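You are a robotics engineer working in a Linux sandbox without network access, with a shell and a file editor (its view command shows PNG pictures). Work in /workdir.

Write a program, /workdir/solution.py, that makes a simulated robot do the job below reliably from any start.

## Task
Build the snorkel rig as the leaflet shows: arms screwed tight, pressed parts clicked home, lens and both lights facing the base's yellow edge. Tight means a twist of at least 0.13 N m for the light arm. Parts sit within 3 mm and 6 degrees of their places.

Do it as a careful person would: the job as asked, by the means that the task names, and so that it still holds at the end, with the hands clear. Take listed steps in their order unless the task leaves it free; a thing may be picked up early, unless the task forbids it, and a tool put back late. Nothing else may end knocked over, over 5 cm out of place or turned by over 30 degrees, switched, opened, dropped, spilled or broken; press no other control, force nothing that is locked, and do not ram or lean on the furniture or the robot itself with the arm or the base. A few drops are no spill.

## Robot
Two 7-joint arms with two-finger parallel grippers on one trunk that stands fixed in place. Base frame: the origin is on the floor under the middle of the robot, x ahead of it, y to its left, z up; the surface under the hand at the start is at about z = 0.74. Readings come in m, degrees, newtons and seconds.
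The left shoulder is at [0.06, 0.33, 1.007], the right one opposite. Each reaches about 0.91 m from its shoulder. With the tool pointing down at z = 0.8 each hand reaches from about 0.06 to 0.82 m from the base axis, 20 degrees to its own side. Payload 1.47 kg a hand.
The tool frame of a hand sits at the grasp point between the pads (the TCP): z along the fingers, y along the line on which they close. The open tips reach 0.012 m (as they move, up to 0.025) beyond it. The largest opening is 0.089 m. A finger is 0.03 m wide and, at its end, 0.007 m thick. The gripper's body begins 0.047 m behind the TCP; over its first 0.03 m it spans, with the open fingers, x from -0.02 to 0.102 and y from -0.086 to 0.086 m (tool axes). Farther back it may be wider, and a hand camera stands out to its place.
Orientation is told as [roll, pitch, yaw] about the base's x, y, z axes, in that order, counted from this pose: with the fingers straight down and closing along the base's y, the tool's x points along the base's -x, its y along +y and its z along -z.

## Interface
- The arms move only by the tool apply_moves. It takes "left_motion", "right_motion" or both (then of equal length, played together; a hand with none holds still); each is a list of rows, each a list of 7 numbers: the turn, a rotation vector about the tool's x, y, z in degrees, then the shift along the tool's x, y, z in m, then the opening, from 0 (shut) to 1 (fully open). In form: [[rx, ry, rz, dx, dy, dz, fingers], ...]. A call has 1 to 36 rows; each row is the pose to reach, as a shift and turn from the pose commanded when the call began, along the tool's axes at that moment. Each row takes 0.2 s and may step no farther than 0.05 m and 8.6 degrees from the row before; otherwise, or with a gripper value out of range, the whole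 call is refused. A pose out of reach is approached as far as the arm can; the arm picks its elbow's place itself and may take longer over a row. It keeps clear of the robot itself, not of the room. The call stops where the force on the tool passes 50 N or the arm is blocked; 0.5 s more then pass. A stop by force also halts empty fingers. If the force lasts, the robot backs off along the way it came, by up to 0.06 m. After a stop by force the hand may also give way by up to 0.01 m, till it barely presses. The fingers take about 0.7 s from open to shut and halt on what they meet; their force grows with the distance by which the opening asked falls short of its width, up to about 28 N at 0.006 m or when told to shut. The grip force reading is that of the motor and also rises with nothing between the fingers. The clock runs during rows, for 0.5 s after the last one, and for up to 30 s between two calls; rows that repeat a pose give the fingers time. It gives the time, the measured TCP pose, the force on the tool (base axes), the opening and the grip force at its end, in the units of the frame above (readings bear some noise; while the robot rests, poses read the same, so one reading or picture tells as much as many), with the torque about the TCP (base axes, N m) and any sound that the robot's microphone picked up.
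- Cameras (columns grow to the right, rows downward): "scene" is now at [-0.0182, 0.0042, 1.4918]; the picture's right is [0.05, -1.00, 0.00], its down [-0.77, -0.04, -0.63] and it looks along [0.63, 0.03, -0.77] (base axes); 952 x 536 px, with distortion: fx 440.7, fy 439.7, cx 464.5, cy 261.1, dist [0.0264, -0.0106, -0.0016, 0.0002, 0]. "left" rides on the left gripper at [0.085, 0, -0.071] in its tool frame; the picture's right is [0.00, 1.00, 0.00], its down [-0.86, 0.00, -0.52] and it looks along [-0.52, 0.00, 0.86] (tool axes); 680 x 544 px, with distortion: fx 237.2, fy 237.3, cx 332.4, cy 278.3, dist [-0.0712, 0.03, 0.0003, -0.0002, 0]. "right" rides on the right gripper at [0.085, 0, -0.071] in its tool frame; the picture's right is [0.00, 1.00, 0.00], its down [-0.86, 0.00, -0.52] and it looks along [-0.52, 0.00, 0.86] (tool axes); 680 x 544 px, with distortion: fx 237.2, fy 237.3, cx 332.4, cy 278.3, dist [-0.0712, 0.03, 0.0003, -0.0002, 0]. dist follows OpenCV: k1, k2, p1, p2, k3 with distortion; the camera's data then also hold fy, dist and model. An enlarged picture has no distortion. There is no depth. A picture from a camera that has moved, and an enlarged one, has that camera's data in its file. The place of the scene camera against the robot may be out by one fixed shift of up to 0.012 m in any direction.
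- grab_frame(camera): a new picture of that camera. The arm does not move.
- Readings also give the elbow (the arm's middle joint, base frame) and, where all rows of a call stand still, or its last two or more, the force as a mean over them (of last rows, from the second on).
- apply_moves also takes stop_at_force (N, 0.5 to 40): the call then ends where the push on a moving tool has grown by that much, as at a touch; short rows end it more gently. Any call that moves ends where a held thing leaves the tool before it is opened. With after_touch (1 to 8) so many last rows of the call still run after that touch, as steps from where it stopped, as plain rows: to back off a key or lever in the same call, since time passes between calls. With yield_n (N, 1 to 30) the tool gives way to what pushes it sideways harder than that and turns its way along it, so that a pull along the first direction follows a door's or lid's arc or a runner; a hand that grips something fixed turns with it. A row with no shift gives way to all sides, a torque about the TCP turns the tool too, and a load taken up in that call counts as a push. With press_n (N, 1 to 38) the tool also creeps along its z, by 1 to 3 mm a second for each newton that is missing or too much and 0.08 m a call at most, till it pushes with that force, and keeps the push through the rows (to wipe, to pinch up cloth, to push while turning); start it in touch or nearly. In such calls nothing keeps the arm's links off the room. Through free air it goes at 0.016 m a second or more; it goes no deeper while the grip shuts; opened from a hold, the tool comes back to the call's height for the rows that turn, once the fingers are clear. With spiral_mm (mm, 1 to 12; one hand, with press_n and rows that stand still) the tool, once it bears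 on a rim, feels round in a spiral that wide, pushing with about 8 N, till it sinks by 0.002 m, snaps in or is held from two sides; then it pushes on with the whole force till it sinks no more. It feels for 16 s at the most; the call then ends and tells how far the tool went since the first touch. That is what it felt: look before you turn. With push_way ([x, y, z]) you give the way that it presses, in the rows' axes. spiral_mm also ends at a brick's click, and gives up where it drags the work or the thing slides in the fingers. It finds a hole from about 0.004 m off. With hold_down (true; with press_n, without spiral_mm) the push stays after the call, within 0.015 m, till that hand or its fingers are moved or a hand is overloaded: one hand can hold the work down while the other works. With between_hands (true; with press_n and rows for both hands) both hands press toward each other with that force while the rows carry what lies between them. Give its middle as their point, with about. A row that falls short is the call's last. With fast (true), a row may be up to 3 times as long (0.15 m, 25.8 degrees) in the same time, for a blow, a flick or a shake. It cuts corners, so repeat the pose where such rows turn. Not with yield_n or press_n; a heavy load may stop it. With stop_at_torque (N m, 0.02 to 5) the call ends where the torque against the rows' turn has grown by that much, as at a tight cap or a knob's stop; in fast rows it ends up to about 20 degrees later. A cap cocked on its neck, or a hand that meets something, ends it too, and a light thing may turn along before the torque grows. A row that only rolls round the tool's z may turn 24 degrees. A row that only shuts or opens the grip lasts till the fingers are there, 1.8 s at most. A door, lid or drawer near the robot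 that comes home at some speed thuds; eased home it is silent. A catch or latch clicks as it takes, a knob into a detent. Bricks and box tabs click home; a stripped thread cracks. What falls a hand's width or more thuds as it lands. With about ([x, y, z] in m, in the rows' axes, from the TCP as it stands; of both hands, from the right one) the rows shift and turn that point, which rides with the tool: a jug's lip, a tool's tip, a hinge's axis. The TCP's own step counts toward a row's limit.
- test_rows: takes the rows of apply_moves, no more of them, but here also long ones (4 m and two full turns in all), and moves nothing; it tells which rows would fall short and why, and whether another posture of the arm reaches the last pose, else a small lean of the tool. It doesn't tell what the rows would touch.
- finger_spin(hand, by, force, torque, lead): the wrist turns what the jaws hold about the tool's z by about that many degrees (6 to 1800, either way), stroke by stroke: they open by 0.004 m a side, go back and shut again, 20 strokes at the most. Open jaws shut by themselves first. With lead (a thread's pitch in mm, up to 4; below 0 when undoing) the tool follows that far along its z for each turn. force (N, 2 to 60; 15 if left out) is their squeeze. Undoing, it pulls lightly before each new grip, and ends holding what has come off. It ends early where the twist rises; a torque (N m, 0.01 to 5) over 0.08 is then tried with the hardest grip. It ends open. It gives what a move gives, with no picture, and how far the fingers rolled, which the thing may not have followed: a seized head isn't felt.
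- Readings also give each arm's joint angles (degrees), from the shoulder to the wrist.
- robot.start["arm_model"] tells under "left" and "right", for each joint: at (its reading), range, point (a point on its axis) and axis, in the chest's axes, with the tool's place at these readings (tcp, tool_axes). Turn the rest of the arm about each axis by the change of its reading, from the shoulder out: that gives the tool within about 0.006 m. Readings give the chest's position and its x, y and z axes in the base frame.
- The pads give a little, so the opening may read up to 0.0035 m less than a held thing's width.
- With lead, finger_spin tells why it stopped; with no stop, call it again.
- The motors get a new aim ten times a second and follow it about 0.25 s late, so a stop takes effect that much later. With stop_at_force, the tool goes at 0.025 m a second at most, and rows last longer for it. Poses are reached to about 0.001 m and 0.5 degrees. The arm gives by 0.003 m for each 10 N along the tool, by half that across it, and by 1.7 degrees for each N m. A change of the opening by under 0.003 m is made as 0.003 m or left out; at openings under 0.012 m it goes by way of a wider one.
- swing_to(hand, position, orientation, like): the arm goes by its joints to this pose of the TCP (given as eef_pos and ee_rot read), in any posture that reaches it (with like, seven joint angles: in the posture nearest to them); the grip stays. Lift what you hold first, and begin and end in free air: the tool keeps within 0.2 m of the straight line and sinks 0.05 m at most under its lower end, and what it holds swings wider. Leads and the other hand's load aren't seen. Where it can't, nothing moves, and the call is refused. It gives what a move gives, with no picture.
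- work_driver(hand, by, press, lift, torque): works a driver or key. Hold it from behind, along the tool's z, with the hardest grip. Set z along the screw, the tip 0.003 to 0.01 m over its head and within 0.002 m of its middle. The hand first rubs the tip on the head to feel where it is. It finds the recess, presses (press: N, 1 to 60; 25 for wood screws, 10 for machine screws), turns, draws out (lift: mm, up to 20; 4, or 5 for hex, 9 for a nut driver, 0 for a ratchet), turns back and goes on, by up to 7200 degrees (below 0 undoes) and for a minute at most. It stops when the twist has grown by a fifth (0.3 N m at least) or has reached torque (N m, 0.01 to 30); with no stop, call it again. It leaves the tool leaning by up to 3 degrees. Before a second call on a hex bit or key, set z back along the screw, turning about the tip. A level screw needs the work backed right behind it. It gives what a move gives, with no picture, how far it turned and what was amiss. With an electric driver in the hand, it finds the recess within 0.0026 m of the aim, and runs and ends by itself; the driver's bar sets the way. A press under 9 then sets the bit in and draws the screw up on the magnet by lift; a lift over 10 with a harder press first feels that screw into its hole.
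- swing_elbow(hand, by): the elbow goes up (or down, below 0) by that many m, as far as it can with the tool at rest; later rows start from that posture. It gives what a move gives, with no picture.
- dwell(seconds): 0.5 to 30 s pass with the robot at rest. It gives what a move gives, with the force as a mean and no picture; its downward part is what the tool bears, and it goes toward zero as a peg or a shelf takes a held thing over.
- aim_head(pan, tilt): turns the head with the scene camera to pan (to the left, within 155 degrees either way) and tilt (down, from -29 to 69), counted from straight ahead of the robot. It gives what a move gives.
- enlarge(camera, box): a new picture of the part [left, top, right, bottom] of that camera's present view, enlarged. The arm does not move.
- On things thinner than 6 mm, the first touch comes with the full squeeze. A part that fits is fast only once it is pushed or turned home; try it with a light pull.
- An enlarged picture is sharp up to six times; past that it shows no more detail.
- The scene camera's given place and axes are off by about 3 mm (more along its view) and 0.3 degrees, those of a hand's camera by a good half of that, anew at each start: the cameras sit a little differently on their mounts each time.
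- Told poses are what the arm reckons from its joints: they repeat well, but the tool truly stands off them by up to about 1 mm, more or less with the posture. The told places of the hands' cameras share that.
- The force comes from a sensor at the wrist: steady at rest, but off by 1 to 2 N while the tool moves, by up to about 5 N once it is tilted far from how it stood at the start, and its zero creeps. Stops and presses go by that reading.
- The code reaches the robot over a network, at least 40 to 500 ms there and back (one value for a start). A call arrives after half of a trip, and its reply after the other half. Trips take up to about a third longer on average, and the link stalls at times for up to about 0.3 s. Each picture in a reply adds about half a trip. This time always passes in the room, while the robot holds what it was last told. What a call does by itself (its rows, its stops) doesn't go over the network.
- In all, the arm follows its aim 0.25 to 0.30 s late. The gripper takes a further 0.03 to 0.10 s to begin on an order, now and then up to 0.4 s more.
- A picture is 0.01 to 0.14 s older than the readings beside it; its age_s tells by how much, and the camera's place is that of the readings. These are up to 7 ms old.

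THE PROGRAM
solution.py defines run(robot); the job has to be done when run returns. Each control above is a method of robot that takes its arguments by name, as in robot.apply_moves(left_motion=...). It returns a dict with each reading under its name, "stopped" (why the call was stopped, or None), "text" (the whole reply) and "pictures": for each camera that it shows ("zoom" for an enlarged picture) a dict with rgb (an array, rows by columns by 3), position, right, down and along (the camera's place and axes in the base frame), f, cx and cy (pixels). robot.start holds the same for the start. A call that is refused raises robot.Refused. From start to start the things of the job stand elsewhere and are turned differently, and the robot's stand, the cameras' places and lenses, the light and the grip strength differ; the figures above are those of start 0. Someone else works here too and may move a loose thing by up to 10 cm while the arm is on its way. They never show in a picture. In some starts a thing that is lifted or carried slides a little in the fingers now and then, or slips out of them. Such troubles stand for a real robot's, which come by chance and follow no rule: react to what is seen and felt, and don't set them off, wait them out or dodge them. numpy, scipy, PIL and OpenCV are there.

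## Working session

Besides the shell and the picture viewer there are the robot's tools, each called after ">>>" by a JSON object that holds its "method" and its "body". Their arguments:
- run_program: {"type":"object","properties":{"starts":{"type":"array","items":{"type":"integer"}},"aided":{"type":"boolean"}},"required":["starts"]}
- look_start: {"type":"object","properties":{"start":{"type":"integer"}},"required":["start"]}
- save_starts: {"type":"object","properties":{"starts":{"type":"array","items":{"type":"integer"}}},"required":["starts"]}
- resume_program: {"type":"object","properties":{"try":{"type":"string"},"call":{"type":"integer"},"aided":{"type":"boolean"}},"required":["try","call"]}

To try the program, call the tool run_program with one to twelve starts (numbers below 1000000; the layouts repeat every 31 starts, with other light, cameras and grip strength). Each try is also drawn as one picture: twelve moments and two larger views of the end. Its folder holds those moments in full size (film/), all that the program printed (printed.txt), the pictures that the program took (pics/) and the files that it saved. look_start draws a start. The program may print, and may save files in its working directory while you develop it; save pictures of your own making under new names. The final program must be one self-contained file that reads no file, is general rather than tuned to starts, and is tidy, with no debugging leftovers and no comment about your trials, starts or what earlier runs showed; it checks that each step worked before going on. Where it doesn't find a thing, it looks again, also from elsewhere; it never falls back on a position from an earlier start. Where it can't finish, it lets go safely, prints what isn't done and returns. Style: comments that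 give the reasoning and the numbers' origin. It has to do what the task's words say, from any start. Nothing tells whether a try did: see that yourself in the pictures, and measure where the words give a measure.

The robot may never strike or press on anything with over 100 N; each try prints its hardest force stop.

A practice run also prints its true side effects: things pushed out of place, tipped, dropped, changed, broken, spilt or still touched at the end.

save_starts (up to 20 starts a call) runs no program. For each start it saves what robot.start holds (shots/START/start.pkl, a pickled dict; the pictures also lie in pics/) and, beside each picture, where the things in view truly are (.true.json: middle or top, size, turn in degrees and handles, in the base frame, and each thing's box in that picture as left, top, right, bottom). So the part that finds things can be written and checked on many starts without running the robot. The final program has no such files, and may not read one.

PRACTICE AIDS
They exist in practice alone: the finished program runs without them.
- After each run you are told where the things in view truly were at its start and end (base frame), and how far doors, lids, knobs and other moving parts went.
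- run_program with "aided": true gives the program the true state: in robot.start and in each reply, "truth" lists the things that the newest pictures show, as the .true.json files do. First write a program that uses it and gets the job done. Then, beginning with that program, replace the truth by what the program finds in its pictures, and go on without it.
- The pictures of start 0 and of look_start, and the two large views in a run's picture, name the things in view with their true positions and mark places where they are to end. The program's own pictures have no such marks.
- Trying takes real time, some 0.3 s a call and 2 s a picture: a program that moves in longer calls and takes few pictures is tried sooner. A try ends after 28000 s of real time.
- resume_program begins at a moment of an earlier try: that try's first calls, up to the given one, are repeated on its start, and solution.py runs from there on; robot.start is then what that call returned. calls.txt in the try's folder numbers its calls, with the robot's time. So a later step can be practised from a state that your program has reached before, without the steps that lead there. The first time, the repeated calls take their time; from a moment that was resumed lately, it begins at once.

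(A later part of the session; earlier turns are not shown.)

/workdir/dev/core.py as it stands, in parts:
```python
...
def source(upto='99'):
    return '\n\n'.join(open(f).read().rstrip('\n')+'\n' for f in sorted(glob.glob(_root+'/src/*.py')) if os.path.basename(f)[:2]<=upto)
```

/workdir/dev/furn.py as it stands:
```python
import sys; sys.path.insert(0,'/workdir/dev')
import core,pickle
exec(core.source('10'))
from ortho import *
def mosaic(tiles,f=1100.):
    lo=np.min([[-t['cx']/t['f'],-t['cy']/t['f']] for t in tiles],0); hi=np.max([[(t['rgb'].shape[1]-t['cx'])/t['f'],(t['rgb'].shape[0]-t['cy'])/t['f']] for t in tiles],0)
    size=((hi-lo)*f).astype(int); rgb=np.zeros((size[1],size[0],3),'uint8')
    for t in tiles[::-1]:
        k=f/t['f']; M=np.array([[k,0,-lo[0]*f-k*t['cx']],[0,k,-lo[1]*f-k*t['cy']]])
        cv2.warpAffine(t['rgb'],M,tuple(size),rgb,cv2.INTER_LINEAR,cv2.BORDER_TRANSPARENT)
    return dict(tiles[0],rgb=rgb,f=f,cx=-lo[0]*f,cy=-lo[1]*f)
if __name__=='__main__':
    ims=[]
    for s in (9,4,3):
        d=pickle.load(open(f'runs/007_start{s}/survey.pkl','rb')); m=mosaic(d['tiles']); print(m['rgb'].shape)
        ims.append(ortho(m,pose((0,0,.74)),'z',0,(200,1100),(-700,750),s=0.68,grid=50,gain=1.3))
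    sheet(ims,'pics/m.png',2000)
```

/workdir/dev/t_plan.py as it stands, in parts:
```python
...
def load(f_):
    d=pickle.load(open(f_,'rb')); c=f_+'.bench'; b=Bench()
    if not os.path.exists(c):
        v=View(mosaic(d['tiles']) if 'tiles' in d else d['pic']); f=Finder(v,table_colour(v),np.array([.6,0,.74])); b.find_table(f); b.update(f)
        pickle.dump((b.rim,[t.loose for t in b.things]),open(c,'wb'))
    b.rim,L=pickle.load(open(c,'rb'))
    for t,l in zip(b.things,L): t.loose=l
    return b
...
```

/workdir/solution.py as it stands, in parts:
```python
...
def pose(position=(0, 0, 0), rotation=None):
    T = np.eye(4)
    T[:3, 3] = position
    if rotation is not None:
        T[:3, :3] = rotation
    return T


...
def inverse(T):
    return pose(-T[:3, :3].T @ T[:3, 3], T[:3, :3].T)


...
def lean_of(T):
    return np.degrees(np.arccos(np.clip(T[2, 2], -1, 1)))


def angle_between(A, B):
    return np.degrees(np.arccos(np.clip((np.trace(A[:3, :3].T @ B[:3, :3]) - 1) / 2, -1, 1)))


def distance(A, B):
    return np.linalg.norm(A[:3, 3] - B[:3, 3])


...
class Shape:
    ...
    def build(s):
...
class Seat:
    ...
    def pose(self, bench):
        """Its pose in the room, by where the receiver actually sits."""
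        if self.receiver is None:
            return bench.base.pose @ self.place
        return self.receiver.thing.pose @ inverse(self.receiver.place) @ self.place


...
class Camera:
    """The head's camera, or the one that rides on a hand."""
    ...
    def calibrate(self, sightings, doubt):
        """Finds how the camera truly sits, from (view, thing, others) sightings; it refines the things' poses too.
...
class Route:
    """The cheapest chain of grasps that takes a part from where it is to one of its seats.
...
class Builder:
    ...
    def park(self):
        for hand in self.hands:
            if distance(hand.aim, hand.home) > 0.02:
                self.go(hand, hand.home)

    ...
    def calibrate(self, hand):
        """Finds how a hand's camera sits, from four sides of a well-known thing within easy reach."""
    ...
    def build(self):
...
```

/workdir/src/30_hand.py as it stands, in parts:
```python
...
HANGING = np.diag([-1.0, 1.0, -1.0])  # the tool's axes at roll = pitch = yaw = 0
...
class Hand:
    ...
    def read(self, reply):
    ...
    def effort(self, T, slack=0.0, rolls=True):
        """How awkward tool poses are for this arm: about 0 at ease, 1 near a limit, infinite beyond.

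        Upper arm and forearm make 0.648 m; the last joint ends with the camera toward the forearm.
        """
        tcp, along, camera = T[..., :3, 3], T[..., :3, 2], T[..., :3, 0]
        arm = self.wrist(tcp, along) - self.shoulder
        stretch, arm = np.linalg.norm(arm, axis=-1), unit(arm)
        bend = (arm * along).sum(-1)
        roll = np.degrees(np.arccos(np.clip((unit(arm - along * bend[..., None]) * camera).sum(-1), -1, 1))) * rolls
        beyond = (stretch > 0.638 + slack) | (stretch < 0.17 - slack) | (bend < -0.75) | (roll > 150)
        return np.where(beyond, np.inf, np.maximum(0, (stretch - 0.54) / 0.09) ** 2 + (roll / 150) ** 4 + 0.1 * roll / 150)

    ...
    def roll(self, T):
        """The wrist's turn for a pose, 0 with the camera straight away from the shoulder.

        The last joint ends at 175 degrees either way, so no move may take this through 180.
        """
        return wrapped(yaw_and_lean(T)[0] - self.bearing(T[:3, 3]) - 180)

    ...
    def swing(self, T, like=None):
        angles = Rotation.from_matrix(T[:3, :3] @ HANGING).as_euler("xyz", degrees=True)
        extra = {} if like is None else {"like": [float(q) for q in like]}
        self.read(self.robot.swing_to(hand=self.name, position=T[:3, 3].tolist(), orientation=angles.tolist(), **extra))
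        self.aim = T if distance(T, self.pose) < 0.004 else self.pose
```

```bash
cd /workdir && cat src/50_work.py dev/trace.py dev/exp2.py dev/mkexp.py dev/core.py
```

```text
# ----------------------------------------------------------------------------------------------
# The work
# ----------------------------------------------------------------------------------------------

HOME_JOINTS = (0, -25, -35, 135, -15, 90, 0)  # elbow up and a little outward
CLOSE_FLAT = stiffness((0.7, 0.7, 5), (6, 6, 0.7))
CLOSE_ASKEW = stiffness(8, 7)


class Trouble(Exception):
    """A move didn't do what it should; the table is looked over and the step is taken up again."""


class Builder:
    def __init__(self, robot):
        self.robot, self.bench = robot, Bench()
        self.hands = [Hand(robot, name) for name in ("left", "right")]
        self.head = Camera(robot, "scene")
        self.barred = []

    # ---- Moving about

    def travel(self, hand, goal, *without):
        """Takes a hand through free air to a pose, after the other has gone home."""
        for other in self.hands:
            if other is not hand and distance(other.aim, other.home) > 0.02:
                self.go(other, other.home)
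        self.go(hand, goal, *without)

    def go(self, hand, goal, *without):
        load = hand.held and (hand.held.kind.rough, hand.hold)
        poses = find_way(hand, goal, hand.opening, self.bench.cloud(*without), load)
        if not poses:
            self.barred.append((hand, goal))
            raise Trouble("no free way")
        stopped = hand.play(poses)
        if stopped or distance(hand.pose, goal) > 0.006 or angle_between(hand.pose, goal) > 3:
            self.check_load(hand)
            self.barred.append((hand, goal))
            raise Trouble(f"the {hand.name} hand didn't get there ({stopped})")

    def check_load(self, hand):
        if hand.held and hand.opening < 0.5 * hand.width:
            name, hand.held = hand.held.kind.name, None
            raise Trouble(f"the {name} slipped out")

    def park(self):
        for hand in self.hands:
            if distance(hand.aim, hand.home) > 0.02:
                self.go(hand, hand.home)

    # ---- Looking

    def overview(self):
        zone = level_grid((0.2, 1.11), (-0.75, 0.76), 0.1).reshape(-1, 3)
        if self.bench.rim is not None:
            zone = np.vstack([np.c_[self.bench.rim, np.full(4, z)] for z in (TABLE_Z, TABLE_Z + 0.05)])
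        return Finder(self.head.panorama(zone), self.head.table_rgb, np.array([0.6, 0, TABLE_Z]))

    def survey(self):
        """Looks the table over with the head: forgets what is no longer there and seeks what is missing."""
        self.park()
        finder, bench = self.overview(), self.bench
        for thing in bench.placed():
            if thing.seat is None and thing.kind.name != "leaflet":
                others = bench.bodies(thing)
                T, _ = fit([finder.view], [thing.body], stiffness(1, 3), 3 * MM, others)
                score, in_sight = finder.score(thing.kind, T, others)
                if in_sight > 0.3 and (score < 0.45 or distance(T, thing.pose) > 0.008):
                    thing.loose = None
        bench.update(finder, [hand.held for hand in self.hands] + [t for t in bench.things if t.seat is not None])

    def inspect(self, hand, thing, radius=0.025):
        """Takes a loose thing's exact pose from the hand camera."""
        kind, before = thing.kind, thing.pose
        others = self.bench.bodies(thing)
        view = hand.camera.look(carry(before, kind.rough.hull), radius)
        finder = Finder(view, hand.camera.table_rgb, thing.middle, 1.2 * MM)
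        askew = kind.name in ("light", "bar", "filter") or lean_of(before) > 3
        spread = CLOSE_ASKEW if askew else CLOSE_FLAT
        fits = [fit([view], [thing.body], spread, 6 * MM, others)[0]]
        if radius > 0.01:
            rotations = [before[:3, :3]] + (kind.usual if kind.name == "light" else [])
            poses = kind.all_yaws(rotations, thing.middle, carry(before, kind.shape.hull)[:, 2].min())
            fits += finder.search(kind, poses, radius, others, spread, finder.rivals(kind, others))
        scores = [score * min(1.0, in_sight / 0.4) for score, in_sight in (finder.score(kind, T, others) for T in fits)]
        scores[0] += 0.02
        self.seen = (view, kind, fits[int(np.argmax(scores))], scores)
        if max(scores) < FOUND:
            thing.loose = None
            raise Trouble(f"the {kind.name} isn't where it was")
        best = fits[int(np.argmax(scores))]
        thing.loose = min((best @ spin for spin in kind.spins), key=lambda T: angle_between(T, before))
        return view

    def measure_hold(self, hand, views=None):
        """Takes from the hand camera how the part sits in the jaws; they let it slide and swivel only."""
        self.check_load(hand)
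        kind, tool = hand.held.kind, hand.pose
        views = views or [hand.camera.look(carry(tool @ hand.hold, kind.rough.hull), 0.008)]
        others = self.bench.bodies()
        spread = stiffness((1.5, 6, 1.5), (3, 1, 2), tool[:3, :3])
        pads = np.array([0, 0, tip_reach(hand.width) - 0.008])
        results = []
        for swivel, slide in [(0, 0), *itertools.product((0, -12, 12, -28, 28), (0, 0.008))][:1 if False else None]:
            T = tool @ nudged(hand.hold, np.r_[0, np.radians(swivel), 0, 0, 0, slide], pads)
            results.append(fit(views, [(kind.shape, T)], spread, 3 * MM, others))
            if results[0][1] > 0.7:
                break
        T, met = max(results, key=lambda result: result[1])
        self.seen = (views[0], kind, T, [r[1] for r in results])
        if met < 0.3:
            raise Trouble(f"the {kind.name} can't be made out in the hand")
        hand.hold = inverse(tool) @ T

    def calibrate(self, hand):
        """Finds how a hand's camera sits, from four sides of a well-known thing within easy reach."""
        choice = [thing for thing in self.bench.all("base", "lid", "float", "grip", "cartridge") if thing.pose is not None]
        ease = lambda thing: abs(np.linalg.norm((thing.middle - hand.shoulder)[:2]) - 0.4) - 0.1 * (thing.kind.name in ("base", "lid"))
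        thing = min(choice, key=ease)
        cloud, sightings = self.bench.cloud(), []
        for roll, ahead in ((-110, 0.0), (-35, 0.07), (40, -0.02), (115, 0.06)):
            axes = tool_axes(hand.bearing(thing.middle) + 180 + roll)
            poses = [pose((*thing.middle[:2], z), axes) @ pose((ahead, 0, 0)) for z in np.arange(0.85, 1.0, 0.02)]
            poses = [T for T in poses if np.isfinite(hand.effort(T)) and clearance(hand, T, WIDEST, cloud) > 0.028]
            if poses:
                self.travel(hand, poses[0])
                sightings.append((self.inspect(hand, thing), thing, self.bench.bodies(thing)))
        hand.camera.calibrate(sightings, (stiffness(0.17, 1.8), stiffness((0.05, 0.05, 3), (5, 5, 0.1))))
        return thing

    def set_up(self):
        for hand in self.hands:
            if hand.pose[2, 3] < 1.05:
                hand.move(shifted(hand.aim, UP * (1.05 - hand.pose[2, 3])))
            hand.swing(hand.home, HOME_JOINTS)
        self.robot.aim_head(pan=0, tilt=52)
        self.head.refresh()
        self.head.table_rgb = table_colour(self.head.whole)
        finder = self.overview()
        self.bench.find_table(finder)
        self.bench.update(finder)
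        rough = {thing: thing.pose for thing in self.bench.placed()}
        marks = [self.calibrate(hand) for hand in self.hands]
        # The head's camera may be out by 12 mm; the things that the hands have measured set it right.
        view = finder.view
        told = view.pose
        offset = np.mean([thing.pose[:3, 3] - rough[thing][:3, 3] for thing in marks], axis=0)
        self.head.mount = inverse(told) @ shifted(told, offset)
        self.head.calibrate([(view, thing, self.bench.bodies(thing)) for thing in marks], (stiffness(0.3, 9), stiffness(0.05, 0.2)))
        for thing, T in rough.items():
            if thing not in marks:
                middle = carry(T, thing.kind.shape.middle)
                pixel = View.project(finder.view, carry(view.pose @ inverse(told), middle))
                thing.loose = shifted(T, view.on_level(pixel, middle[2])[0] - middle)

    # ---- Taking and leaving

    def take(self, thing, seat):
        """Picks a loose thing up with the first grasp of its route to the seat; gives the hand."""
        for _ in range(4):
            route = Route(self.bench, self.hands, thing, seat, barred=self.barred)
            if not route.found:
                raise Trouble(f"no grasp takes the {thing.kind.name} home")
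            hand, thing.loose = route.hand, route.start
            if abs(hand.opening - route.width - JAW_ROOM) > 0.004 and distance(hand.aim, thing.pose) > 0.07:
                hand.fingers = min(1.0, (route.width + JAW_ROOM) / WIDEST)
            self.travel(hand, backed(thing.pose @ route.grasp, STANDOFF))
            hand.set_opening(route.width + JAW_ROOM)
            self.inspect(hand, thing)
            if distance(thing.pose, route.start) < 0.008 and angle_between(thing.pose, route.start) < 6:
                break
        grasp = thing.pose @ route.grasp
        hand.move(backed(grasp, 0.04))
        hand.move(grasp, stop_at_force=4)
        try:
            if distance(hand.pose, grasp) > 0.003:
                self.barred.append((hand, backed(grasp, 0)))
                raise Trouble(f"the hand met something over the {thing.kind.name}")
            self.inspect(hand, thing, 0.008)
            if distance(thing.pose @ route.grasp, hand.pose) > 0.005:
                raise Trouble(f"the {thing.kind.name} has moved")
            hand.settle(thing.pose @ route.grasp)
            hand.set_opening(0)
            if abs(hand.opening - route.width) > 0.005:
                hand.set_opening(route.width + JAW_ROOM)
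                raise Trouble(f"the jaws missed the {thing.kind.name}")
        except Trouble:
            hand.move(backed(hand.aim, STANDOFF), metres=0.02)
            raise
        hand.held, hand.hold, hand.width, hand.firmness = thing, inverse(route.grasp), route.width, route.firm
        thing.loose = None
        hand.move(shifted(hand.aim, LIFT * UP), metres=0.01)
        self.measure_hold(hand)
        return hand

    def let_go(self, hand, room=RELEASE):
        hand.set_opening(hand.width + room)
        hand.held = None
        hand.move(backed(hand.aim, 0.05), metres=0.015)

    def put_down(self, hand, place):
        thing = hand.held
        self.travel(hand, shifted(place @ inverse(hand.hold), 0.025 * UP))
        self.measure_hold(hand)
        tool = place @ inverse(hand.hold)
        hand.move(shifted(tool, 0.006 * UP), metres=0.015)
        hand.move(shifted(tool, -0.003 * UP), metres=0.0015, stop_at_force=2)
        self.check_load(hand)
        thing.loose = shifted(place, (hand.pose[:3, 3] - tool[:3, 3]) * (1, 1, 0))
        self.let_go(hand, JAW_ROOM)

    # ---- Mounting

    def sight(self, hand, seat, spin):
        """Measures the part in the hand and its seat in the same pictures; gives the tool pose that seats it."""
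        bench, kind = self.bench, hand.held.kind
        held = carry(hand.pose @ hand.hold, kind.rough.hull)
        home = carry(seat.pose(bench), kind.rough.hull)
        points = np.vstack([held, home[home[:, 2] > held[:, 2].min() - 0.07]])
        ends = [points] if kind.name != "bar" else [points[side * carry(inverse(bench.base.pose), points)[:, 0] > 0.05] for side in (-1, 1)]
        views = [hand.camera.look(part, 0.012) for part in ends]
        self.measure_hold(hand, views)
        self.seen_hold = self.seen
        load = (kind.shape, hand.pose @ hand.hold)
        rig = [thing for thing in bench.placed() if thing is bench.base or thing.seat is not None]
        others = [load, *bench.bodies(*rig)]
        T, met = fit(views, [thing.body for thing in rig], stiffness((0.1, 0.1, 1.5), (3, 3, 0.4)), 4 * MM, others)
        self.seen = (views, rig, met)
        if met < 0.3:
            raise Trouble("the base isn't where it was")
        bench.base.loose = T
        if seat.receiver:
            receiver = seat.receiver.thing
            T, met = fit(views, [receiver.body], stiffness((0.3, 0.3, 1), (0.7, 0.7, 0.3)), 1.5 * MM, [load, *bench.bodies(receiver)])
            if met > 0.4:
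                receiver.seat = inverse(bench.base.pose) @ T
        return seat.pose(bench) @ spin @ inverse(hand.hold)

    def mount(self, hand, seat, end):
        thing = hand.held
        spin = inverse(seat.pose(self.bench)) @ end
        self.travel(hand, shifted(end @ inverse(hand.hold), (seat.travel + 0.022) * UP))
        tool = self.sight(hand, seat, spin)
        for _ in range(3):
            over = shifted(tool, (seat.travel + 0.006) * UP)
            hand.settle(over)
            tool = self.sight(hand, seat, spin)
            if np.linalg.norm((tool - hand.pose)[:2, 3]) < 0.5 * MM and angle_between(tool, hand.pose) < 0.8:
                break
        hand.settle(shifted(tool, (seat.travel + 0.002) * UP))
        self.push_home(hand, seat, tool)
        thing.seat, seat.thing = inverse(self.bench.base.pose) @ seat.pose(self.bench), thing
        self.let_go(hand)
        self.verify(hand, seat)

    def push_home(self, hand, seat, tool):
        down = -(hand.pose[2, 3] - tool[2, 3] - seat.short + (0 if seat.short else 0.003)) * UP
        hand.move(shifted(hand.aim, down), metres=0.004, stop_at_force=6)

    def verify(self, hand, seat):
        thing = seat.thing
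        view = hand.camera.look(carry(thing.pose, thing.kind.rough.hull), 0.015)
        T, met = fit([view], [thing.body], stiffness(2, 2), 4 * MM, self.bench.bodies(thing))
        self.seen = (view, thing.kind, T, [met])
        return T, met

    def fill(self, seat):
        """Brings a part to this seat, by way of the table where it has to."""
        bench = self.bench
        loose = [thing for thing in bench.all(seat.kind.name) if thing.loose is not None]
        if not loose:
            raise Trouble(f"no {seat.kind.name} in sight")
        thing = min(loose, key=lambda thing: distance(thing.pose, seat.pose(bench)))
        for _ in range(5):
            hand = self.take(thing, seat)
            route = Route(bench, self.hands, thing, seat, hand, self.barred)
            if not route.found:
                raise Trouble("no way on")
            if route.final:
                return self.mount(hand, seat, route.end)
            self.put_down(hand, route.end)

    def build(self):
        self.set_up()
        for step in leaflet_steps():
            for seat in step:
                for _ in range(4):
                    try:
                        self.fill(seat)
                        break
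                    except Trouble as trouble:
                        print(trouble)
                        for hand in self.hands:
                            if hand.held:
                                route = Route(self.bench, self.hands, hand.held, None, hand)
                                self.put_down(hand, route.end)
                        self.survey()
                else:
                    return


def run(robot):
    Builder(robot).build()
# ---- dev tracing (never part of the final file)
import pickle as _pk, time as _tm, traceback as _tb, os as _os
from PIL import Image as _Im, ImageDraw as _Dr
_LOG=open('log.txt','w'); _S=dict(t=0,n=0,calls=0,b=None); _os.makedirs('ov',exist_ok=True)
np.set_printoptions(suppress=True,linewidth=250)
def say(*a): print(f"[{_S['t']:.0f}s c{_S['calls']}]",*a,file=_LOG,flush=True)
def mm(v): return np.round(np.asarray(v)*1e3,1)
def fp(T): return 'None' if T is None else f"{mm(T[:3,3])}y{yaw_of(T):.1f}l{lean_of(T):.1f}"
def ft(T): y,l=yaw_and_lean(T); return f"{mm(T[:3,3])}y{y:.0f}l{np.round(l)}"
def fd(A,B): d=offset_from(A,B,B[:3,3]); return f"d{mm(d[3:])}r{np.degrees(d[:3]).round(1)}"
_NAMES={'rig base':'base','white dive camera':'camera','anti-fog cartridge':'cartridge','dive filter':'filter','bridge bar':'bar','blue grip':'grip','orange float':'float','dive housing':'housing','housing lid':'lid','bubble level':'level','light arm':'arm','dive light':'light'}
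class _Robot:
    def __init__(s,r): s._r=r
    def __getattr__(s,k):
        f=getattr(s._r,k)
        if k in('start','Refused'): return f
        def g(**kw):
            _S['calls']+=1
            r=f(**kw); _S['t']=r.get('clock',_S['t']) or _S['t']
            if 'truth' in r: _S['truth']=r['truth']
            if k in('apply_moves','finger_spin','swing_to','dwell'):
                h=kw.get('hand') or ('left' if 'left_motion' in kw else 'right'); o={a:b for a,b in kw.items() if not a.endswith('_motion') and a not in('position','orientation','like','hand')}
                extra={a:b for a,b in r.items() if not a.startswith(('left','right','chest','head','truth','pictures','text','clock','stopped'))}
                if o or r['stopped'] or extra or k!='apply_moves' or _S.get('all'):
                    say(f"   {k} {h[0]} {o} -> p{mm(r[h+'_eef_pos'])} F{r[h+'_wrist_force']} T{r[h+'_wrist_torque']} w{r[h+'_opening']*1e3:.1f} stop={r['stopped']} {extra or ''}")
                    if k=='finger_spin' or 'spiral_mm' in kw or 'press_n' in kw: say('      text:',[l for l in r['text'].split('\n') if not l.startswith(('left','right','chest','head','truth','clock'))][:6])
            return r
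        return g
def _save(view,things,tag):
    im=_Im.fromarray((view.rgb*1.4).clip(0,255).astype('uint8')); d=_Dr.Draw(im)
    for i,(s,T) in enumerate(things):
        p,a,w,o=view.edges_of(s,T,[*things[:i],*things[i+1:]])
        for (u,v),oo in zip(view.project(p),o): d.rectangle([u,v,u+1,v+1] if view.size[0]<900 else [u,v,u,v],fill=(0,255,255) if oo.any() else (255,0,255))
    _S['n']+=1; d.text((4,16),f"{_S['n']} {tag}",fill=(255,255,0)); im.save(f"ov/{_S['n']:03d}_{tag}.jpg",quality=88); return f"#{_S['n']}"
def _wrap(cls,name,before=None,after=None):
    f=getattr(cls,name)
    def g(self,*a,**k):
        c=before(self,*a) if before else None; err=r=None
        try: r=f(self,*a,**k); return r
        except Trouble as e: err=e; raise
        finally:
            try: after and after(self,c,r,err,*a)
            except Exception: say('trace error',_tb.format_exc()[-300:])
    setattr(cls,name,g)
def _truth_err(kind,T):
    c=[t for t in _S.get('truth',[]) if _NAMES.get(t['name'])==kind.name]
    if not c or T is None: return ''
    m=carry(T,kind.shape.middle); t=min(c,key=lambda t:np.linalg.norm(m-t['centre']))
    return f"err{mm(m-t['centre'])} yaw{t['yaw']} tilt{t['tilt']}" if np.linalg.norm(m-t['centre'])<.04 else ''
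def _a_inspect(s,c,r,e,hand,thing,*a):
    v,k,T,sc=s.seen; say('inspect',k.name,hand.name[0],fp(T),fd(T,c),np.round(sc,2),_truth_err(k,T),e or '',_save(v,[(k.shape,T)],'in_'+k.name))
def _a_hold(s,c,r,e,hand,*a):
    if not hand.held: return say('hold',e)
    v,k,T,sc=s.seen; say('hold',k.name,f'w{hand.opening*1e3:.1f}',fd(hand.hold,c),np.round(sc,2),_truth_err(k,T),e or '','' if a else _save(v,[(k.shape,T)],'hold_'+k.name))
def _a_sight(s,c,r,e,hand,seat,spin):
    if not hand.held or not isinstance(s.seen[0],list): return
    vs,rig,met=s.seen; say('sight base',fd(s.bench.base.pose,c),f'met{met:.2f}','recv '+fd(seat.receiver.thing.seat,seat.receiver.place) if seat.receiver else '','tool-pose',fd(r,hand.pose) if r is not None else e,[_save(v,[(hand.held.kind.shape,hand.pose@hand.hold)]+[t.body for t in rig],'sight_'+seat.kind.name) for v in vs])
def _a_verify(s,c,r,e,hand,seat):
    v,k,T,sc=s.seen; say('verify',k.name,fd(inverse(s.bench.base.pose)@T,seat.place@min(k.spins,key=lambda sp:angle_between(s.bench.base.pose@sp,T))),np.round(sc,2),_truth_err(k,T),e or '',_save(v,[(k.shape,T)],'ver_'+k.name))
def _a_route(s,c,r,e,bench,hands,thing,seat,holder=None,*a):
    say('route',thing.kind.name,'held' if holder else '',f'{_tm.process_time()-c:.1f}s n={s.checked.sum()}',' '.join(f"{hands[h].name[0]}{lean_of(s.poses[p]@s.tools[g]@pose(rotation=HANGING)):.0f}({s.cost[p,h,g]:.1f})d{1e3*s.firmness[g]:.0f}w{s.widths[g]*1e3:.0f}" for p,h,g in s.links) if s.found else 'NONE')
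def _a_update(s,c,r,e,finder,*a):
    say('update',f'{_tm.process_time()-c[0]:.1f}s','new:',[(t.kind.name,round(float(getattr(t,'score',0)),2),fp(t.pose)) if len(c[1])<8 else (t.kind.name,round(float(getattr(t,'score',0)),2)) for t in c[1] if t.seat is None],_save(finder.view,s.bodies(),'survey'))
    if not _os.path.exists('survey.pkl'):
        v=finder.view; _pk.dump(dict(pic=dict(rgb=v.rgb,position=v.told[:3,3],right=v.told[:3,0],down=v.told[:3,1],along=v.told[:3,2],f=v.focal[0],cx=v.centre[0],cy=v.centre[1]),truth=_S.get('truth',[])),open('survey.pkl','wb'))
_wrap(Builder,'inspect',lambda s,h,t,*a:t.pose,_a_inspect)
_wrap(Builder,'measure_hold',lambda s,h,*a:h.hold,_a_hold)
_wrap(Builder,'sight',lambda s,*a:s.bench.base.pose,_a_sight)
_wrap(Builder,'verify',None,_a_verify)
_wrap(Builder,'fill',lambda s,seat:say('=====',seat.kind.name,mm(seat.place[:3,3]),f'cpu{_tm.process_time():.0f}'),lambda s,c,r,e,seat:e and say('TROUBLE',e))
_wrap(Builder,'go',lambda s,*a:_S['t'],lambda s,c,r,e,h,goal,*a:say('go',h.name[0],ft(goal),f"{_S['t']-c:.0f}s q{h.joints.round().astype(int)} el{mm(h.reply[h.name+'_elbow']).astype(int)}",e or ''))
_wrap(Builder,'set_up',None,lambda s,c,r,e:say('set up',[(t.kind.name,_truth_err(t.kind,t.pose)[3:].split(' yaw')[0]) for t in s.bench.placed() if _truth_err(t.kind,t.pose)]))
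_wrap(Route,'__init__',lambda *a:_tm.process_time(),_a_route)
_wrap(Bench,'update',lambda s,*a:(_tm.process_time(),[t for t in s.things if t.pose is None]),_a_update)
_wrap(Camera,'calibrate',None,lambda s,c,r,e,*a:say('mount',s.name,fd(s.mount,np.eye(4))))
_run=run
def run(robot):
    try: _run(_Robot(robot))
    except Exception: say(_tb.format_exc()); print('EXC',_tb.format_exc()[-200:])
    say('end',f'cpu{_tm.process_time():.0f}')
def _push(self,hand,seat,tool):
    rel=lambda tag:say('  PUSH',tag,fd(hand.pose,tool),hand.force)
    rel('start')
    down=-(hand.pose[2,3]-tool[2,3]-seat.short+(0 if seat.short else 0.003))*UP
    hand.move(shifted(hand.aim,down),metres=0.004,stop_at_force=5); rel('guarded')
    way=[float(x) for x in hand.aim[:3,:3].T@-UP]
    if hand.pose[2,3]-tool[2,3]>max(seat.short+.004,seat.travel-.004) and seat.kind.name!='arm':
        hand.play([hand.aim]*3,press_n=10,spiral_mm=3,push_way=way); rel('spiral')
        if hand.pose[2,3]-tool[2,3]>seat.short+.004:
            hand.move(pose((*hand.aim[:2,3],tool[2,3]+seat.short-.002),hand.aim[:3,:3]),metres=0.004,stop_at_force=6); rel('guarded2')
    if seat.kind.name=='arm':
        for k in range(4):
            r=hand.read(self.robot.finger_spin(hand=hand.name,by=1080,lead=1.25,torque=0.2)); hand.aim=hand.pose; rel('spin')
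            if r['stopped'] or 'tight' in r['text'] or 'twist' in r['text']: break
    elif not seat.short:
        for n in (12,25):
            hand.play([hand.aim]*6,press_n=n,push_way=way); rel(f'press{n}')
        hand.move(shifted(hand.aim,0.005*UP),metres=0.002); rel('ease')
Builder.push_home=_push
import sys; sys.path.insert(0,'/workdir/dev')
import core
extra=''.join(open(f).read()+'\n' for f in sys.argv[2:])
open('/workdir/solution.py','w').write(core.source(sys.argv[1])+'\n'+extra)
import glob,os
_root=os.path.dirname(os.path.dirname(os.path.abspath(__file__)))
def source(upto='99'):
    return '\n\n'.join(open(f).read().rstrip('\n')+'\n' for f in sorted(glob.glob(_root+'/src/*.py')) if os.path.basename(f)[:2]<=upto)
```

>>> {"method": "run_program", "body": {"starts": [1,4], "aided": true}}

```text
start 1: the program ran to its end; ended at 13 s after 9 calls; force stops 0; side effects: none; picture: runs/009_start1/film.png
truly, at the start (base frame, m): rig base middle [0.547, -0.07, 0.797], turned -90.0 degrees; white dive camera middle [0.378, -0.163, 0.766], turned -53.0 degrees; anti-fog cartridge middle [0.447, -0.514, 0.766], turned -69.0 degrees; dive filter middle [0.626, -0.331, 0.78], turned -84.0 degrees; bridge bar middle [0.66, -0.045, 0.759], turned -108.0 degrees; blue grip middle [0.687, 0.133, 0.782], turned 78.0 degrees; orange float middle [0.797, 0.161, 0.761], turned -73.0 degrees; orange float middle [0.43, -0.021, 0.761], turned 152.0 degrees; blue grip middle [0.429, 0.085, 0.782], turned 15.0 degrees; orange float middle [0.675, -0.489, 0.761], turned 4.0 degrees; orange float middle [0.615, -0.414, 0.761], turned 152.0 degrees; dive housing middle [0.465, -0.323, 0.761], turned 125.0 degrees; housing lid middle [0.718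, -0.256, 0.753], turned 87.0 degrees; bubble level middle [0.542, -0.505, 0.748], turned -178.0 degrees; light arm middle [0.638, 0.313, 0.809], turned -104.0 degrees; dive light middle [0.544, 0.379, 0.765], turned 109.0 degrees
truly, at the end (base frame, m): rig base middle [0.547, -0.07, 0.797], turned -90.0 degrees; white dive camera middle [0.378, -0.163, 0.766], turned -53.0 degrees; anti-fog cartridge middle [0.447, -0.514, 0.766], turned -69.0 degrees; dive filter middle [0.626, -0.331, 0.78], turned -84.0 degrees; bridge bar middle [0.66, -0.045, 0.759], turned -108.0 degrees; blue grip middle [0.687, 0.133, 0.782], turned 78.0 degrees; orange float middle [0.797, 0.161, 0.761], turned -73.0 degrees; orange float middle [0.43, -0.021, 0.761], turned 152.0 degrees; blue grip middle [0.429, 0.085, 0.782], turned 15.0 degrees; orange float middle [0.675, -0.489, 0.761], turned 4.0 degrees; orange float middle [0.615, -0.414, 0.761], turned 152.0 degrees; dive housing middle [0.465, -0.323, 0.761], turned 125.0 degrees; housing lid middle [0.718, -0.256, 0.753], turned 87.0 degrees; bubble level middle [0.542, -0.505, 0.748], turned -178.0 degrees; light arm middle [0.638, 0.313, 0.809], turned -104.0 degrees; dive light middle [0.544, 0.379, 0.765], turned 109.0 degrees
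EXC le "solution.py", line 1773, in g
    try: r=f(self,*a,**k); return r
           ~^^^^^^^^^^^^^
  File "solution.py", line 1444, in go
    raise Trouble("no free way")
<run_path>.Trouble: no free way

start 4: the program ran to its end; ended at 13 s after 8 calls; force stops 0; side effects: none; picture: runs/009_start4/film.png
truly, at the start (base frame, m): rig base middle [0.589, -0.044, 0.797], turned -92.0 degrees; white dive camera middle [0.402, -0.13, 0.766], turned 59.0 degrees; anti-fog cartridge middle [0.5, -0.384, 0.766], turned -51.0 degrees; dive filter middle [0.628, -0.47, 0.78], turned -75.0 degrees; bridge bar middle [0.723, -0.153, 0.748], turned -102.0 degrees; blue grip middle [0.632, 0.128, 0.782], turned 140.0 degrees; orange float middle [0.794, 0.124, 0.761], turned -154.0 degrees; orange float middle [0.688, 0.053, 0.761], turned 30.0 degrees; blue grip middle [0.496, -0.024, 0.782], turned -105.0 degrees; orange float middle [0.626, -0.357, 0.761], turned -84.0 degrees; orange float middle [0.583, -0.234, 0.761], turned 164.0 degrees; dive housing middle [0.463, -0.232, 0.761], turned 104.0 degrees; housing lid middle [0.334, -0.297, 0.753], turned 83.0 degrees; bubble level middle [0.44, -0.358, 0.748], turned -149.0 degrees; light arm middle [0.582, 0.369, 0.809], turned -59.0 degrees; dive light middle [0.433, 0.333, 0.762], turned 101.0 degrees
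truly, at the end (base frame, m): rig base middle [0.589, -0.044, 0.797], turned -92.0 degrees; white dive camera middle [0.402, -0.13, 0.766], turned 59.0 degrees; anti-fog cartridge middle [0.5, -0.384, 0.766], turned -51.0 degrees; dive filter middle [0.628, -0.47, 0.78], turned -75.0 degrees; bridge bar middle [0.723, -0.153, 0.748], turned -102.0 degrees; blue grip middle [0.632, 0.128, 0.782], turned 140.0 degrees; orange float middle [0.794, 0.124, 0.761], turned -154.0 degrees; orange float middle [0.688, 0.053, 0.761], turned 30.0 degrees; blue grip middle [0.496, -0.024, 0.782], turned -105.0 degrees; orange float middle [0.626, -0.357, 0.761], turned -84.0 degrees; orange float middle [0.583, -0.234, 0.761], turned 164.0 degrees; dive housing middle [0.463, -0.232, 0.761], turned 104.0 degrees; housing lid middle [0.334, -0.297, 0.753], turned 83.0 degrees; bubble level middle [0.44, -0.358, 0.748], turned -149.0 degrees; light arm middle [0.582, 0.369, 0.809], turned -59.0 degrees; dive light middle [0.433, 0.333, 0.762], turned 101.0 degrees
EXC le "solution.py", line 1773, in g
    try: r=f(self,*a,**k); return r
           ~^^^^^^^^^^^^^
  File "solution.py", line 1444, in go
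    raise Trouble("no free way")
<run_path>.Trouble: no free way
```

```bash
cd /workdir && cut -c1-420 runs/009_start1/log.txt; ls runs/009_start1 runs/009_start1/ov
```

```text
[5s c2]    swing_to l {} -> p[ 259.6  500.1 1099.9] F[0.1, 0.1, -0.2] T[-0.01, 0.02, 0.0] w89.0 stop=None 
[9s c3]    swing_to r {} -> p[ 259.6 -500.1 1100.1] F[0.2, 0.1, -0.1] T[-0.01, 0.03, -0.01] w89.0 stop=None 
[11s c9] update 23.2s new: [('base', 0.74), ('float', 0.92), ('float', 0.91), ('float', 0.83), ('float', 0.81), ('grip', 0.95), ('grip', 0.96), ('lid', 0.94), ('cartridge', 0.95), ('level', 0.95), ('light', 0.91), ('light', 0.85), ('filter', 0.75), ('board', 0.85), ('stand', 0.89), ('rest', 0.6), ('arm', 0.84), ('arm', 0.89), ('bar', 0.74), ('camera', 0.74), ('housing', 0.71)] #1
[11s c9] go l [434.2  91.8 850. ]y38l[ 0. -0.] 0s q[-11 -45 -18 130 -12  93  16] el[-110  314 1250] no free way
[11s c9] set up [('base', '[4.9 5.2 0. ]'), ('float', '[6.9 2.1 0. ]'), ('float', '[6.3 1.9 0. ]'), ('float', '[5.3 6.1 0. ]'), ('float', '[10.2  8.8  0. ]'), ('grip', '[5.2 6.8 0.6]'), ('grip', '[9.1 7.9 0.5]'), ('lid', '[6.7 4.5 0. ]'), ('cartridge', '[4.7 1.  0. ]'), ('level', '[5.8 0.5 0.5]'), ('light', '[ 7.9 11.6 -1.3]'), ('filter', '[ 6.  3. -0.]'), ('arm', '[ 9.1 10.6 -0. ]'), ('bar', '[11.  23.3  2.8]'), ('c
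[11s c9] Traceback (most recent call last):
  File "solution.py", line 1812, in run
    try: _run(_Robot(robot))
         ~~~~^^^^^^^^^^^^^^^
  File "solution.py", line 1713, in run
    Builder(robot).build()
    ~~~~~~~~~~~~~~~~~~~~^^
  File "solution.py", line 1694, in build
    self.set_up()
    ~~~~~~~~~~~^^
  File "solution.py", line 1773, in g
    try: r=f(self,*a,**k); return r
           ~^^^^^^^^^^^^^
  File "solution.py", line 1553, in set_up
    marks = [self.calibrate(hand) for hand in self.hands]
             ~~~~~~~~~~~~~~^^^^^^
  File "solution.py", line 1536, in calibrate
    self.travel(hand, poses[0])
    ~~~~~~~~~~~^^^^^^^^^^^^^^^^
  File "solution.py", line 1437, in travel
    self.go(hand, goal, *without)
    ~~~~~~~^^^^^^^^^^^^^^^^^^^^^^
  File "solution.py", line 1773, in g
    try: r=f(self,*a,**k); return r
           ~^^^^^^^^^^^^^
  File "solution.py", line 1444, in go
    raise Trouble("no free way")
<run_path>.Trouble: no free way

[11s c9] end cpu25
runs/009_start1:
calls.txt
film
film.png
log.txt
ov
pics
printed.txt
solution.py
survey.pkl

runs/009_start1/ov:
001_survey.jpg
```

```bash
cd /workdir && python3 -c "
import pickle
s=pickle.load(open('shots/0/start.pkl','rb'))
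m=s['arm_model']['left']
import json
print(json.dumps(m)[:1500])
"; cat dev/reach0.py dev/reach1.py; cat dev/t_plan.py dev/tlib.py
```

```text
{"at": [60.3, -32.97, -33.08, 120.59, -17.3, 88.08, -147.77], "range": [[-175.0, 175.0], [-116.0, 118.0], [-175.0, 175.0], [-3.0, 181.0], [-175.0, 175.0], [-95.0, 178.0], [-175.0, 175.0]], "point": [[0.06, 0.33, 0.0], [0.06, 0.33, 0.0], [-0.019, 0.4685, 0.2458], [0.0242, 0.4506, 0.2698], [0.3281, 0.2861, 0.3319], [0.3281, 0.2861, 0.3319], [0.3923, 0.2455, 0.2349]], "axis": [[0.0, 0.0, -1.0], [0.8687, 0.4954, 0.0], [0.2696, -0.4727, -0.839], [0.501, 0.8129, -0.297], [-0.8451, 0.5335, 0.0344], [0.5338, 0.8456, 0.0002], [0.0007, -0.0006, 1.0]], "slides": [false, false, false, false, false, false, false], "tcp": [0.3922, 0.2456, 0.0851], "tool_axes": [[-1.0, 0.0005, 0.0007], [0.0005, 1.0, 0.0006], [-0.0007, 0.0006, -1.0]]}
import json,numpy as np,glob
for s in range(20):
    th={}
    for f in glob.glob(f'shots/{s}/pics/*.true.json'):
        j=json.load(open(f)); j=j['things'] if isinstance(j,dict) else j
        for t in j: th[(t['name'],tuple(t['centre']))]=t
    b=[t for t in th.values() if t['name']=='rig base']
    if not b: print(s,'no base'); continue
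    b=b[0]; c=np.array(b['centre'][:2]); a=np.radians(b['yaw']); u=np.array([np.cos(a),np.sin(a)])
    d=lambda p:(round(np.hypot(p[0]-.06,p[1]-.33),2),round(np.hypot(p[0]-.06,p[1]+.33),2))
    print(s,c,b['yaw'],'mid',*d(c),'| p-',*d(c-.1*u),'| p+',*d(c+.1*u),'| light',[(d(t['centre'])[0],t['tilt'],t['yaw']) for t in th.values() if t['name']=='dive light'],'arm',[d(t['centre'])[0] for t in th.values() if t['name']=='light arm'])
exec(open('/workdir/dev/tlib.py').read()); exec(core.source('40'))
class Fake:
    def __init__(s,d): s.start=d
r=Fake(pickle.load(open('shots/0/start.pkl','rb'))); hands=[Hand(r,'left'),Hand(r,'right')]
for s in range(20):
    th={}
    for f in glob.glob(f'shots/{s}/pics/*.true.json')+glob.glob(f'shots/{s+31}/pics/*.true.json'):
        j=json.load(open(f)); j=j['things'] if isinstance(j,dict) else j
        for t in j: th[(t['name'],tuple(np.round(t['centre'],2)))]=t
    out=[]
    for t in th.values():
        n=NAMES.get(t['name'])
        if n in (None,'base','light'): continue
        k=KINDS[n]; R=turn(UP,t['yaw']); T=pose(np.array(t['centre'])-R@k.shape.middle,R)
        G=np.array([g[0] for g in k.grasps]); W=np.array([g[1] for g in k.grasps])
        tools=(np.array([T@sp for sp in k.spins])[:,None]@G).reshape(-1,4,4); W=np.tile(W,len(k.spins))
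        low=tools[:,2,3]+tools[:,2,2]*tip_reach(W)-0.015*abs(tools[:,2,0])
        ok=(-tools[:,2,2]>np.cos(np.radians(56)))&(low>0.742); tools=tools[ok]
        st=min(np.linalg.norm(h.wrist(tools[:,:3,3],tools[:,:3,2])-h.shoulder,axis=1).min() for h in hands)
        if st>0.605: out.append(f"{n}{t['centre']} yaw{t['yaw']:.0f} t{t['tilt']} st={st:.3f}")
    print(s,len(th),'; '.join(out))
exec(open('/workdir/dev/tlib.py').read()); exec(core.source('40'))
from furn import mosaic
import os
class Fake:
    def __init__(s,d): s.start=d
def load(f_):
    d=pickle.load(open(f_,'rb')); c=f_+'.bench'; b=Bench()
    if not os.path.exists(c):
        v=View(mosaic(d['tiles']) if 'tiles' in d else d['pic']); f=Finder(v,table_colour(v),np.array([.6,0,.74])); b.find_table(f); b.update(f)
        pickle.dump((b.rim,[t.loose for t in b.things]),open(c,'wb'))
    b.rim,L=pickle.load(open(c,'rb'))
    for t,l in zip(b.things,L): t.loose=l
    return b
if __name__=='__main__':
  print({k:len(v.grasps) for k,v in KINDS.items()})
  for f_ in sys.argv[1:]:
    b=load(f_); r=Fake(pickle.load(open('shots/0/start.pkl','rb'))); hands=[Hand(r,'left'),Hand(r,'right')]; print(f_, len(b.cloud()))
    for step in leaflet_steps():
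        for seat in step:
            th=min((t for t in b.all(seat.kind.name) if t.seat is None),key=lambda t:distance(t.pose,seat.pose(b)))
            t0=time.time(); R=Route(b,hands,th,seat)
            txt=' '.join(f"{hands[h].name[0]}{lean_of(R.poses[p]@R.tools[g]@pose(rotation=HANGING)):.0f}({R.cost[p,h,g]:.1f})"+(f'd{1e3*([0]+[x[2] for x in th.kind.grasps])[g+1]:.0f}w{R.widths[g]*1e3:.0f}' if i%2==0 else ' |') for i,(p,h,g) in enumerate(R.links)) if R.found else 'NONE'
            print(f'  {seat.kind.name:9s} {time.time()-t0:4.1f}s n={R.checked.sum():4d}',txt)
            th.loose=None; th.seat=seat.place; seat.thing=th
import sys; sys.path.insert(0,'/workdir/dev')
import core,pickle,json,glob,time
from PIL import Image, ImageDraw
from mont import mont
NAMES={'rig base':'base','white dive camera':'camera','anti-fog cartridge':'cartridge','dive filter':'filter','bridge bar':'bar','blue grip':'grip','orange float':'float','dive housing':'housing','housing lid':'lid','bubble level':'level','light arm':'arm','dive light':'light'}
def overlay(view,things,gain=1.4,labels=None):
    im=Image.fromarray((view.rgb*float(gain)).clip(0,255).astype('uint8')); d=ImageDraw.Draw(im)
    for i,(s,T) in enumerate(things):
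        p,a,w,o=view.edges_of(s,T,[*things[:i],*things[i+1:]])
        for (u,v),oo in zip(view.project(p),o): d.point([u,v],fill=(0,255,255) if oo.any() else (255,0,255))
        if labels: d.text(tuple(view.project(carry(T,s.middle))),labels[i],fill=(255,255,0))
    return np.asarray(im)
```

```bash
cd /workdir && python3 - <<'E'
import re
p='src/30_hand.py'; s=open(p).read()
s=s.replace("""(stretch < 0.17 - slack) | (bend < -0.75) | (roll > 150)""","""(stretch < 0.17 - slack) | (roll > 150)""")
open(p,'w').write(s)
E
cat > dev/mk <<'E'
#!/bin/bash
cd /workdir && python3 dev/mkexp.py 99 "$@" dev/trace.py && python3 -m pyflakes solution.py 2>/dev/null | grep -v "imported but\|redefinition" | head; python3 -c "import ast;ast.parse(open('/workdir/solution.py').read())"
E
chmod +x dev/mk; dev/mk dev/exp2.py
cat > dev/t_mock.py <<'E'
# kinematic mock: no vision; runs the Builder on a surveyed bench to catch planning bugs
exec(open('/workdir/dev/t_plan.py').read().split("if __name__")[0]); exec(core.source('99'))
class Mock:
    Refused=RuntimeError
    def __init__(s):
        s.start=pickle.load(open('shots/0/start.pkl','rb')); s.r=dict(s.start); s.t=0; s.aim={}
        for h in('left','right'): s.aim[h]=pose(s.r[h+'_eef_pos'],HANGING)
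    def rep(s):
        for h,T in s.aim.items():
            s.r[h+'_eef_pos']=T[:3,3]; s.r[h+'_ee_rot']=Rotation.from_matrix(T[:3,:3]@HANGING).as_euler('xyz',degrees=True)
        s.r['stopped']=None; s.r['text']=''; return dict(s.r)
    def apply_moves(s,**k):
        for h in('left','right'):
            rows=k.get(h+'_motion')
            if rows:
                A=s.aim[h]; prev=A
                for r in rows:
                    T=A@pose(r[3:6],Rotation.from_rotvec(r[:3],degrees=True).as_matrix())
                    assert distance(T,prev)<=.05 and angle_between(T,prev)<=8.6,(distance(T,prev),angle_between(T,prev)); prev=T; s.t+=.2
                s.aim[h]=T; s.r[h+'_opening']=max(r[6]*.089,s.width if r[6]==0 else 0); s.t+=.8
                hd=B.hands[h=='right']; j=list(s.r[h+'_joint angles']); j[6]=hd.side*hd.roll(T); s.r[h+'_joint angles']=j
        return s.rep()
    def swing_to(s,hand,position,orientation,like=None):
        s.aim[hand]=pose(position,Rotation.from_euler('xyz',orientation,degrees=True).as_matrix()@HANGING); s.r[hand+'_joint angles']=[0]*7; return s.rep()
_ri=Route.__init__
def ri(s,*a,**k):
    t=time.time(); _ri(s,*a,**k); 
    if s.found: R.width=s.width
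    if V: print('  route',s.kind.name,f'{time.time()-t:.1f}s',' '.join(f"{s.hands[h].name[0]}{lean_of(s.poses[p]@s.tools[g]@pose(rotation=HANGING)):.0f}({s.cost[p,h,g]:.1f})d{1e3*s.firmness[g]:.0f}w{s.widths[g]*1e3:.0f}" for p,h,g in s.links) if s.found else 'NONE')
Route.__init__=ri
V='-v' in sys.argv
for f_ in [a for a in sys.argv[1:] if a[0]!='-']:
    R=Mock(); B=Builder(R); B.bench=load(f_); t0=time.time()
    Builder.inspect=lambda s,*a:None; Builder.measure_hold=lambda s,*a:None; Builder.verify=lambda s,*a:None; Builder.survey=lambda s:s.park()
    Builder.sight=lambda s,hand,seat,spin:seat.pose(s.bench)@spin@inverse(hand.hold); Camera.calibrate=lambda *a:None
    def su(s):
        for h in s.hands: h.swing(h.home)
        for h in s.hands: s.calibrate(h)
    Builder.set_up=su
    B.build(); print(f_,'robot time',round(R.t),'cpu',round(time.time()-t0),'seated',sum(t.seat is not None for t in B.bench.things))
E
python3 dev/t_mock.py runs/009_start1/survey.pkl -v
```

```text
  route housing 0.2s r0(0.3)d30w38 r0(0.8)d30w38
  route housing 0.1s r0(0.8)d30w38
  route cartridge 1.2s r0(0.7)d12w29 r0(0.8)d12w29
  route cartridge 0.1s r0(0.8)d12w29
  route camera 0.6s r0(0.8)d12w27 r0(0.8)d12w27
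  route camera 0.1s r0(0.8)d12w27
  route lid 0.3s r0(1.0)d16w45 r0(0.6)d16w45
  route lid 0.2s r0(0.6)d16w45
  route filter 1.1s r0(0.9)d8w22 r0(1.0)d8w22
  route filter 0.1s r0(1.0)d8w22
  route grip 0.1s r0(0.2)d42w30 r0(0.2)d42w30
  route grip 0.1s r0(0.2)d42w30
  route grip 0.1s l0(0.5)d42w30 l0(0.2)d42w30
  route grip 0.1s l0(0.2)d42w30
  route bar 1.1s r12(1.9)d8w28 r10(1.3)d8w28
  route bar 0.0s r10(1.3)d8w28
  route arm 0.1s l0(0.2)d42w16 l0(0.2)d42w16 r0(0.2)d42w16 r0(0.3)d42w16
  route arm 0.1s l0(0.2)d42w16 r0(0.2)d42w16 r0(0.3)d42w16
  route arm 0.1s r0(0.2)d42w16 r0(0.3)d42w16
  route arm 0.1s r0(0.3)d42w16
  route arm 0.1s l0(0.2)d42w16 l0(0.3)d42w16
  route arm 0.1s l0(0.3)d42w16
  route float 0.2s r0(0.4)d22w46 r0(0.4)d22w46
  route float 0.1s r0(0.4)d22w46
  route float 0.2s l20(1.0)d22w46 l20(1.6)d22w46
  route float 0.1s l20(1.6)d22w46
  route float 0.1s r0(0.3)d30w46 r0(0.3)d30w46
  route float 0.1s r0(0.3)d30w46
  route float 0.1s r10(0.3)d30w46 r10(0.6)d30w46
  route float 0.1s r10(0.6)d30w46
  route level 0.3s r0(1.0)d12w26 r0(0.7)d12w26
  route level 0.1s r0(0.7)d12w26
  route light 0.1s l41(2.0)d12w62 l50(3.2)d12w62
  route light 0.1s l50(3.2)d12w62
  route light 1.5s l1(0.9)d12w62 l0(0.7)d12w62 l30(0.9)d16w62 l50(3.1)d16w62
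  route light 1.5s l0(0.7)d12w62 l30(0.9)d16w62 l50(3.1)d16w62
  route light 0.2s l30(0.9)d16w62 l50(3.1)d16w62
  route light 0.1s l50(3.1)d16w62
runs/009_start1/survey.pkl robot time 463 cpu 25 seated 17
```

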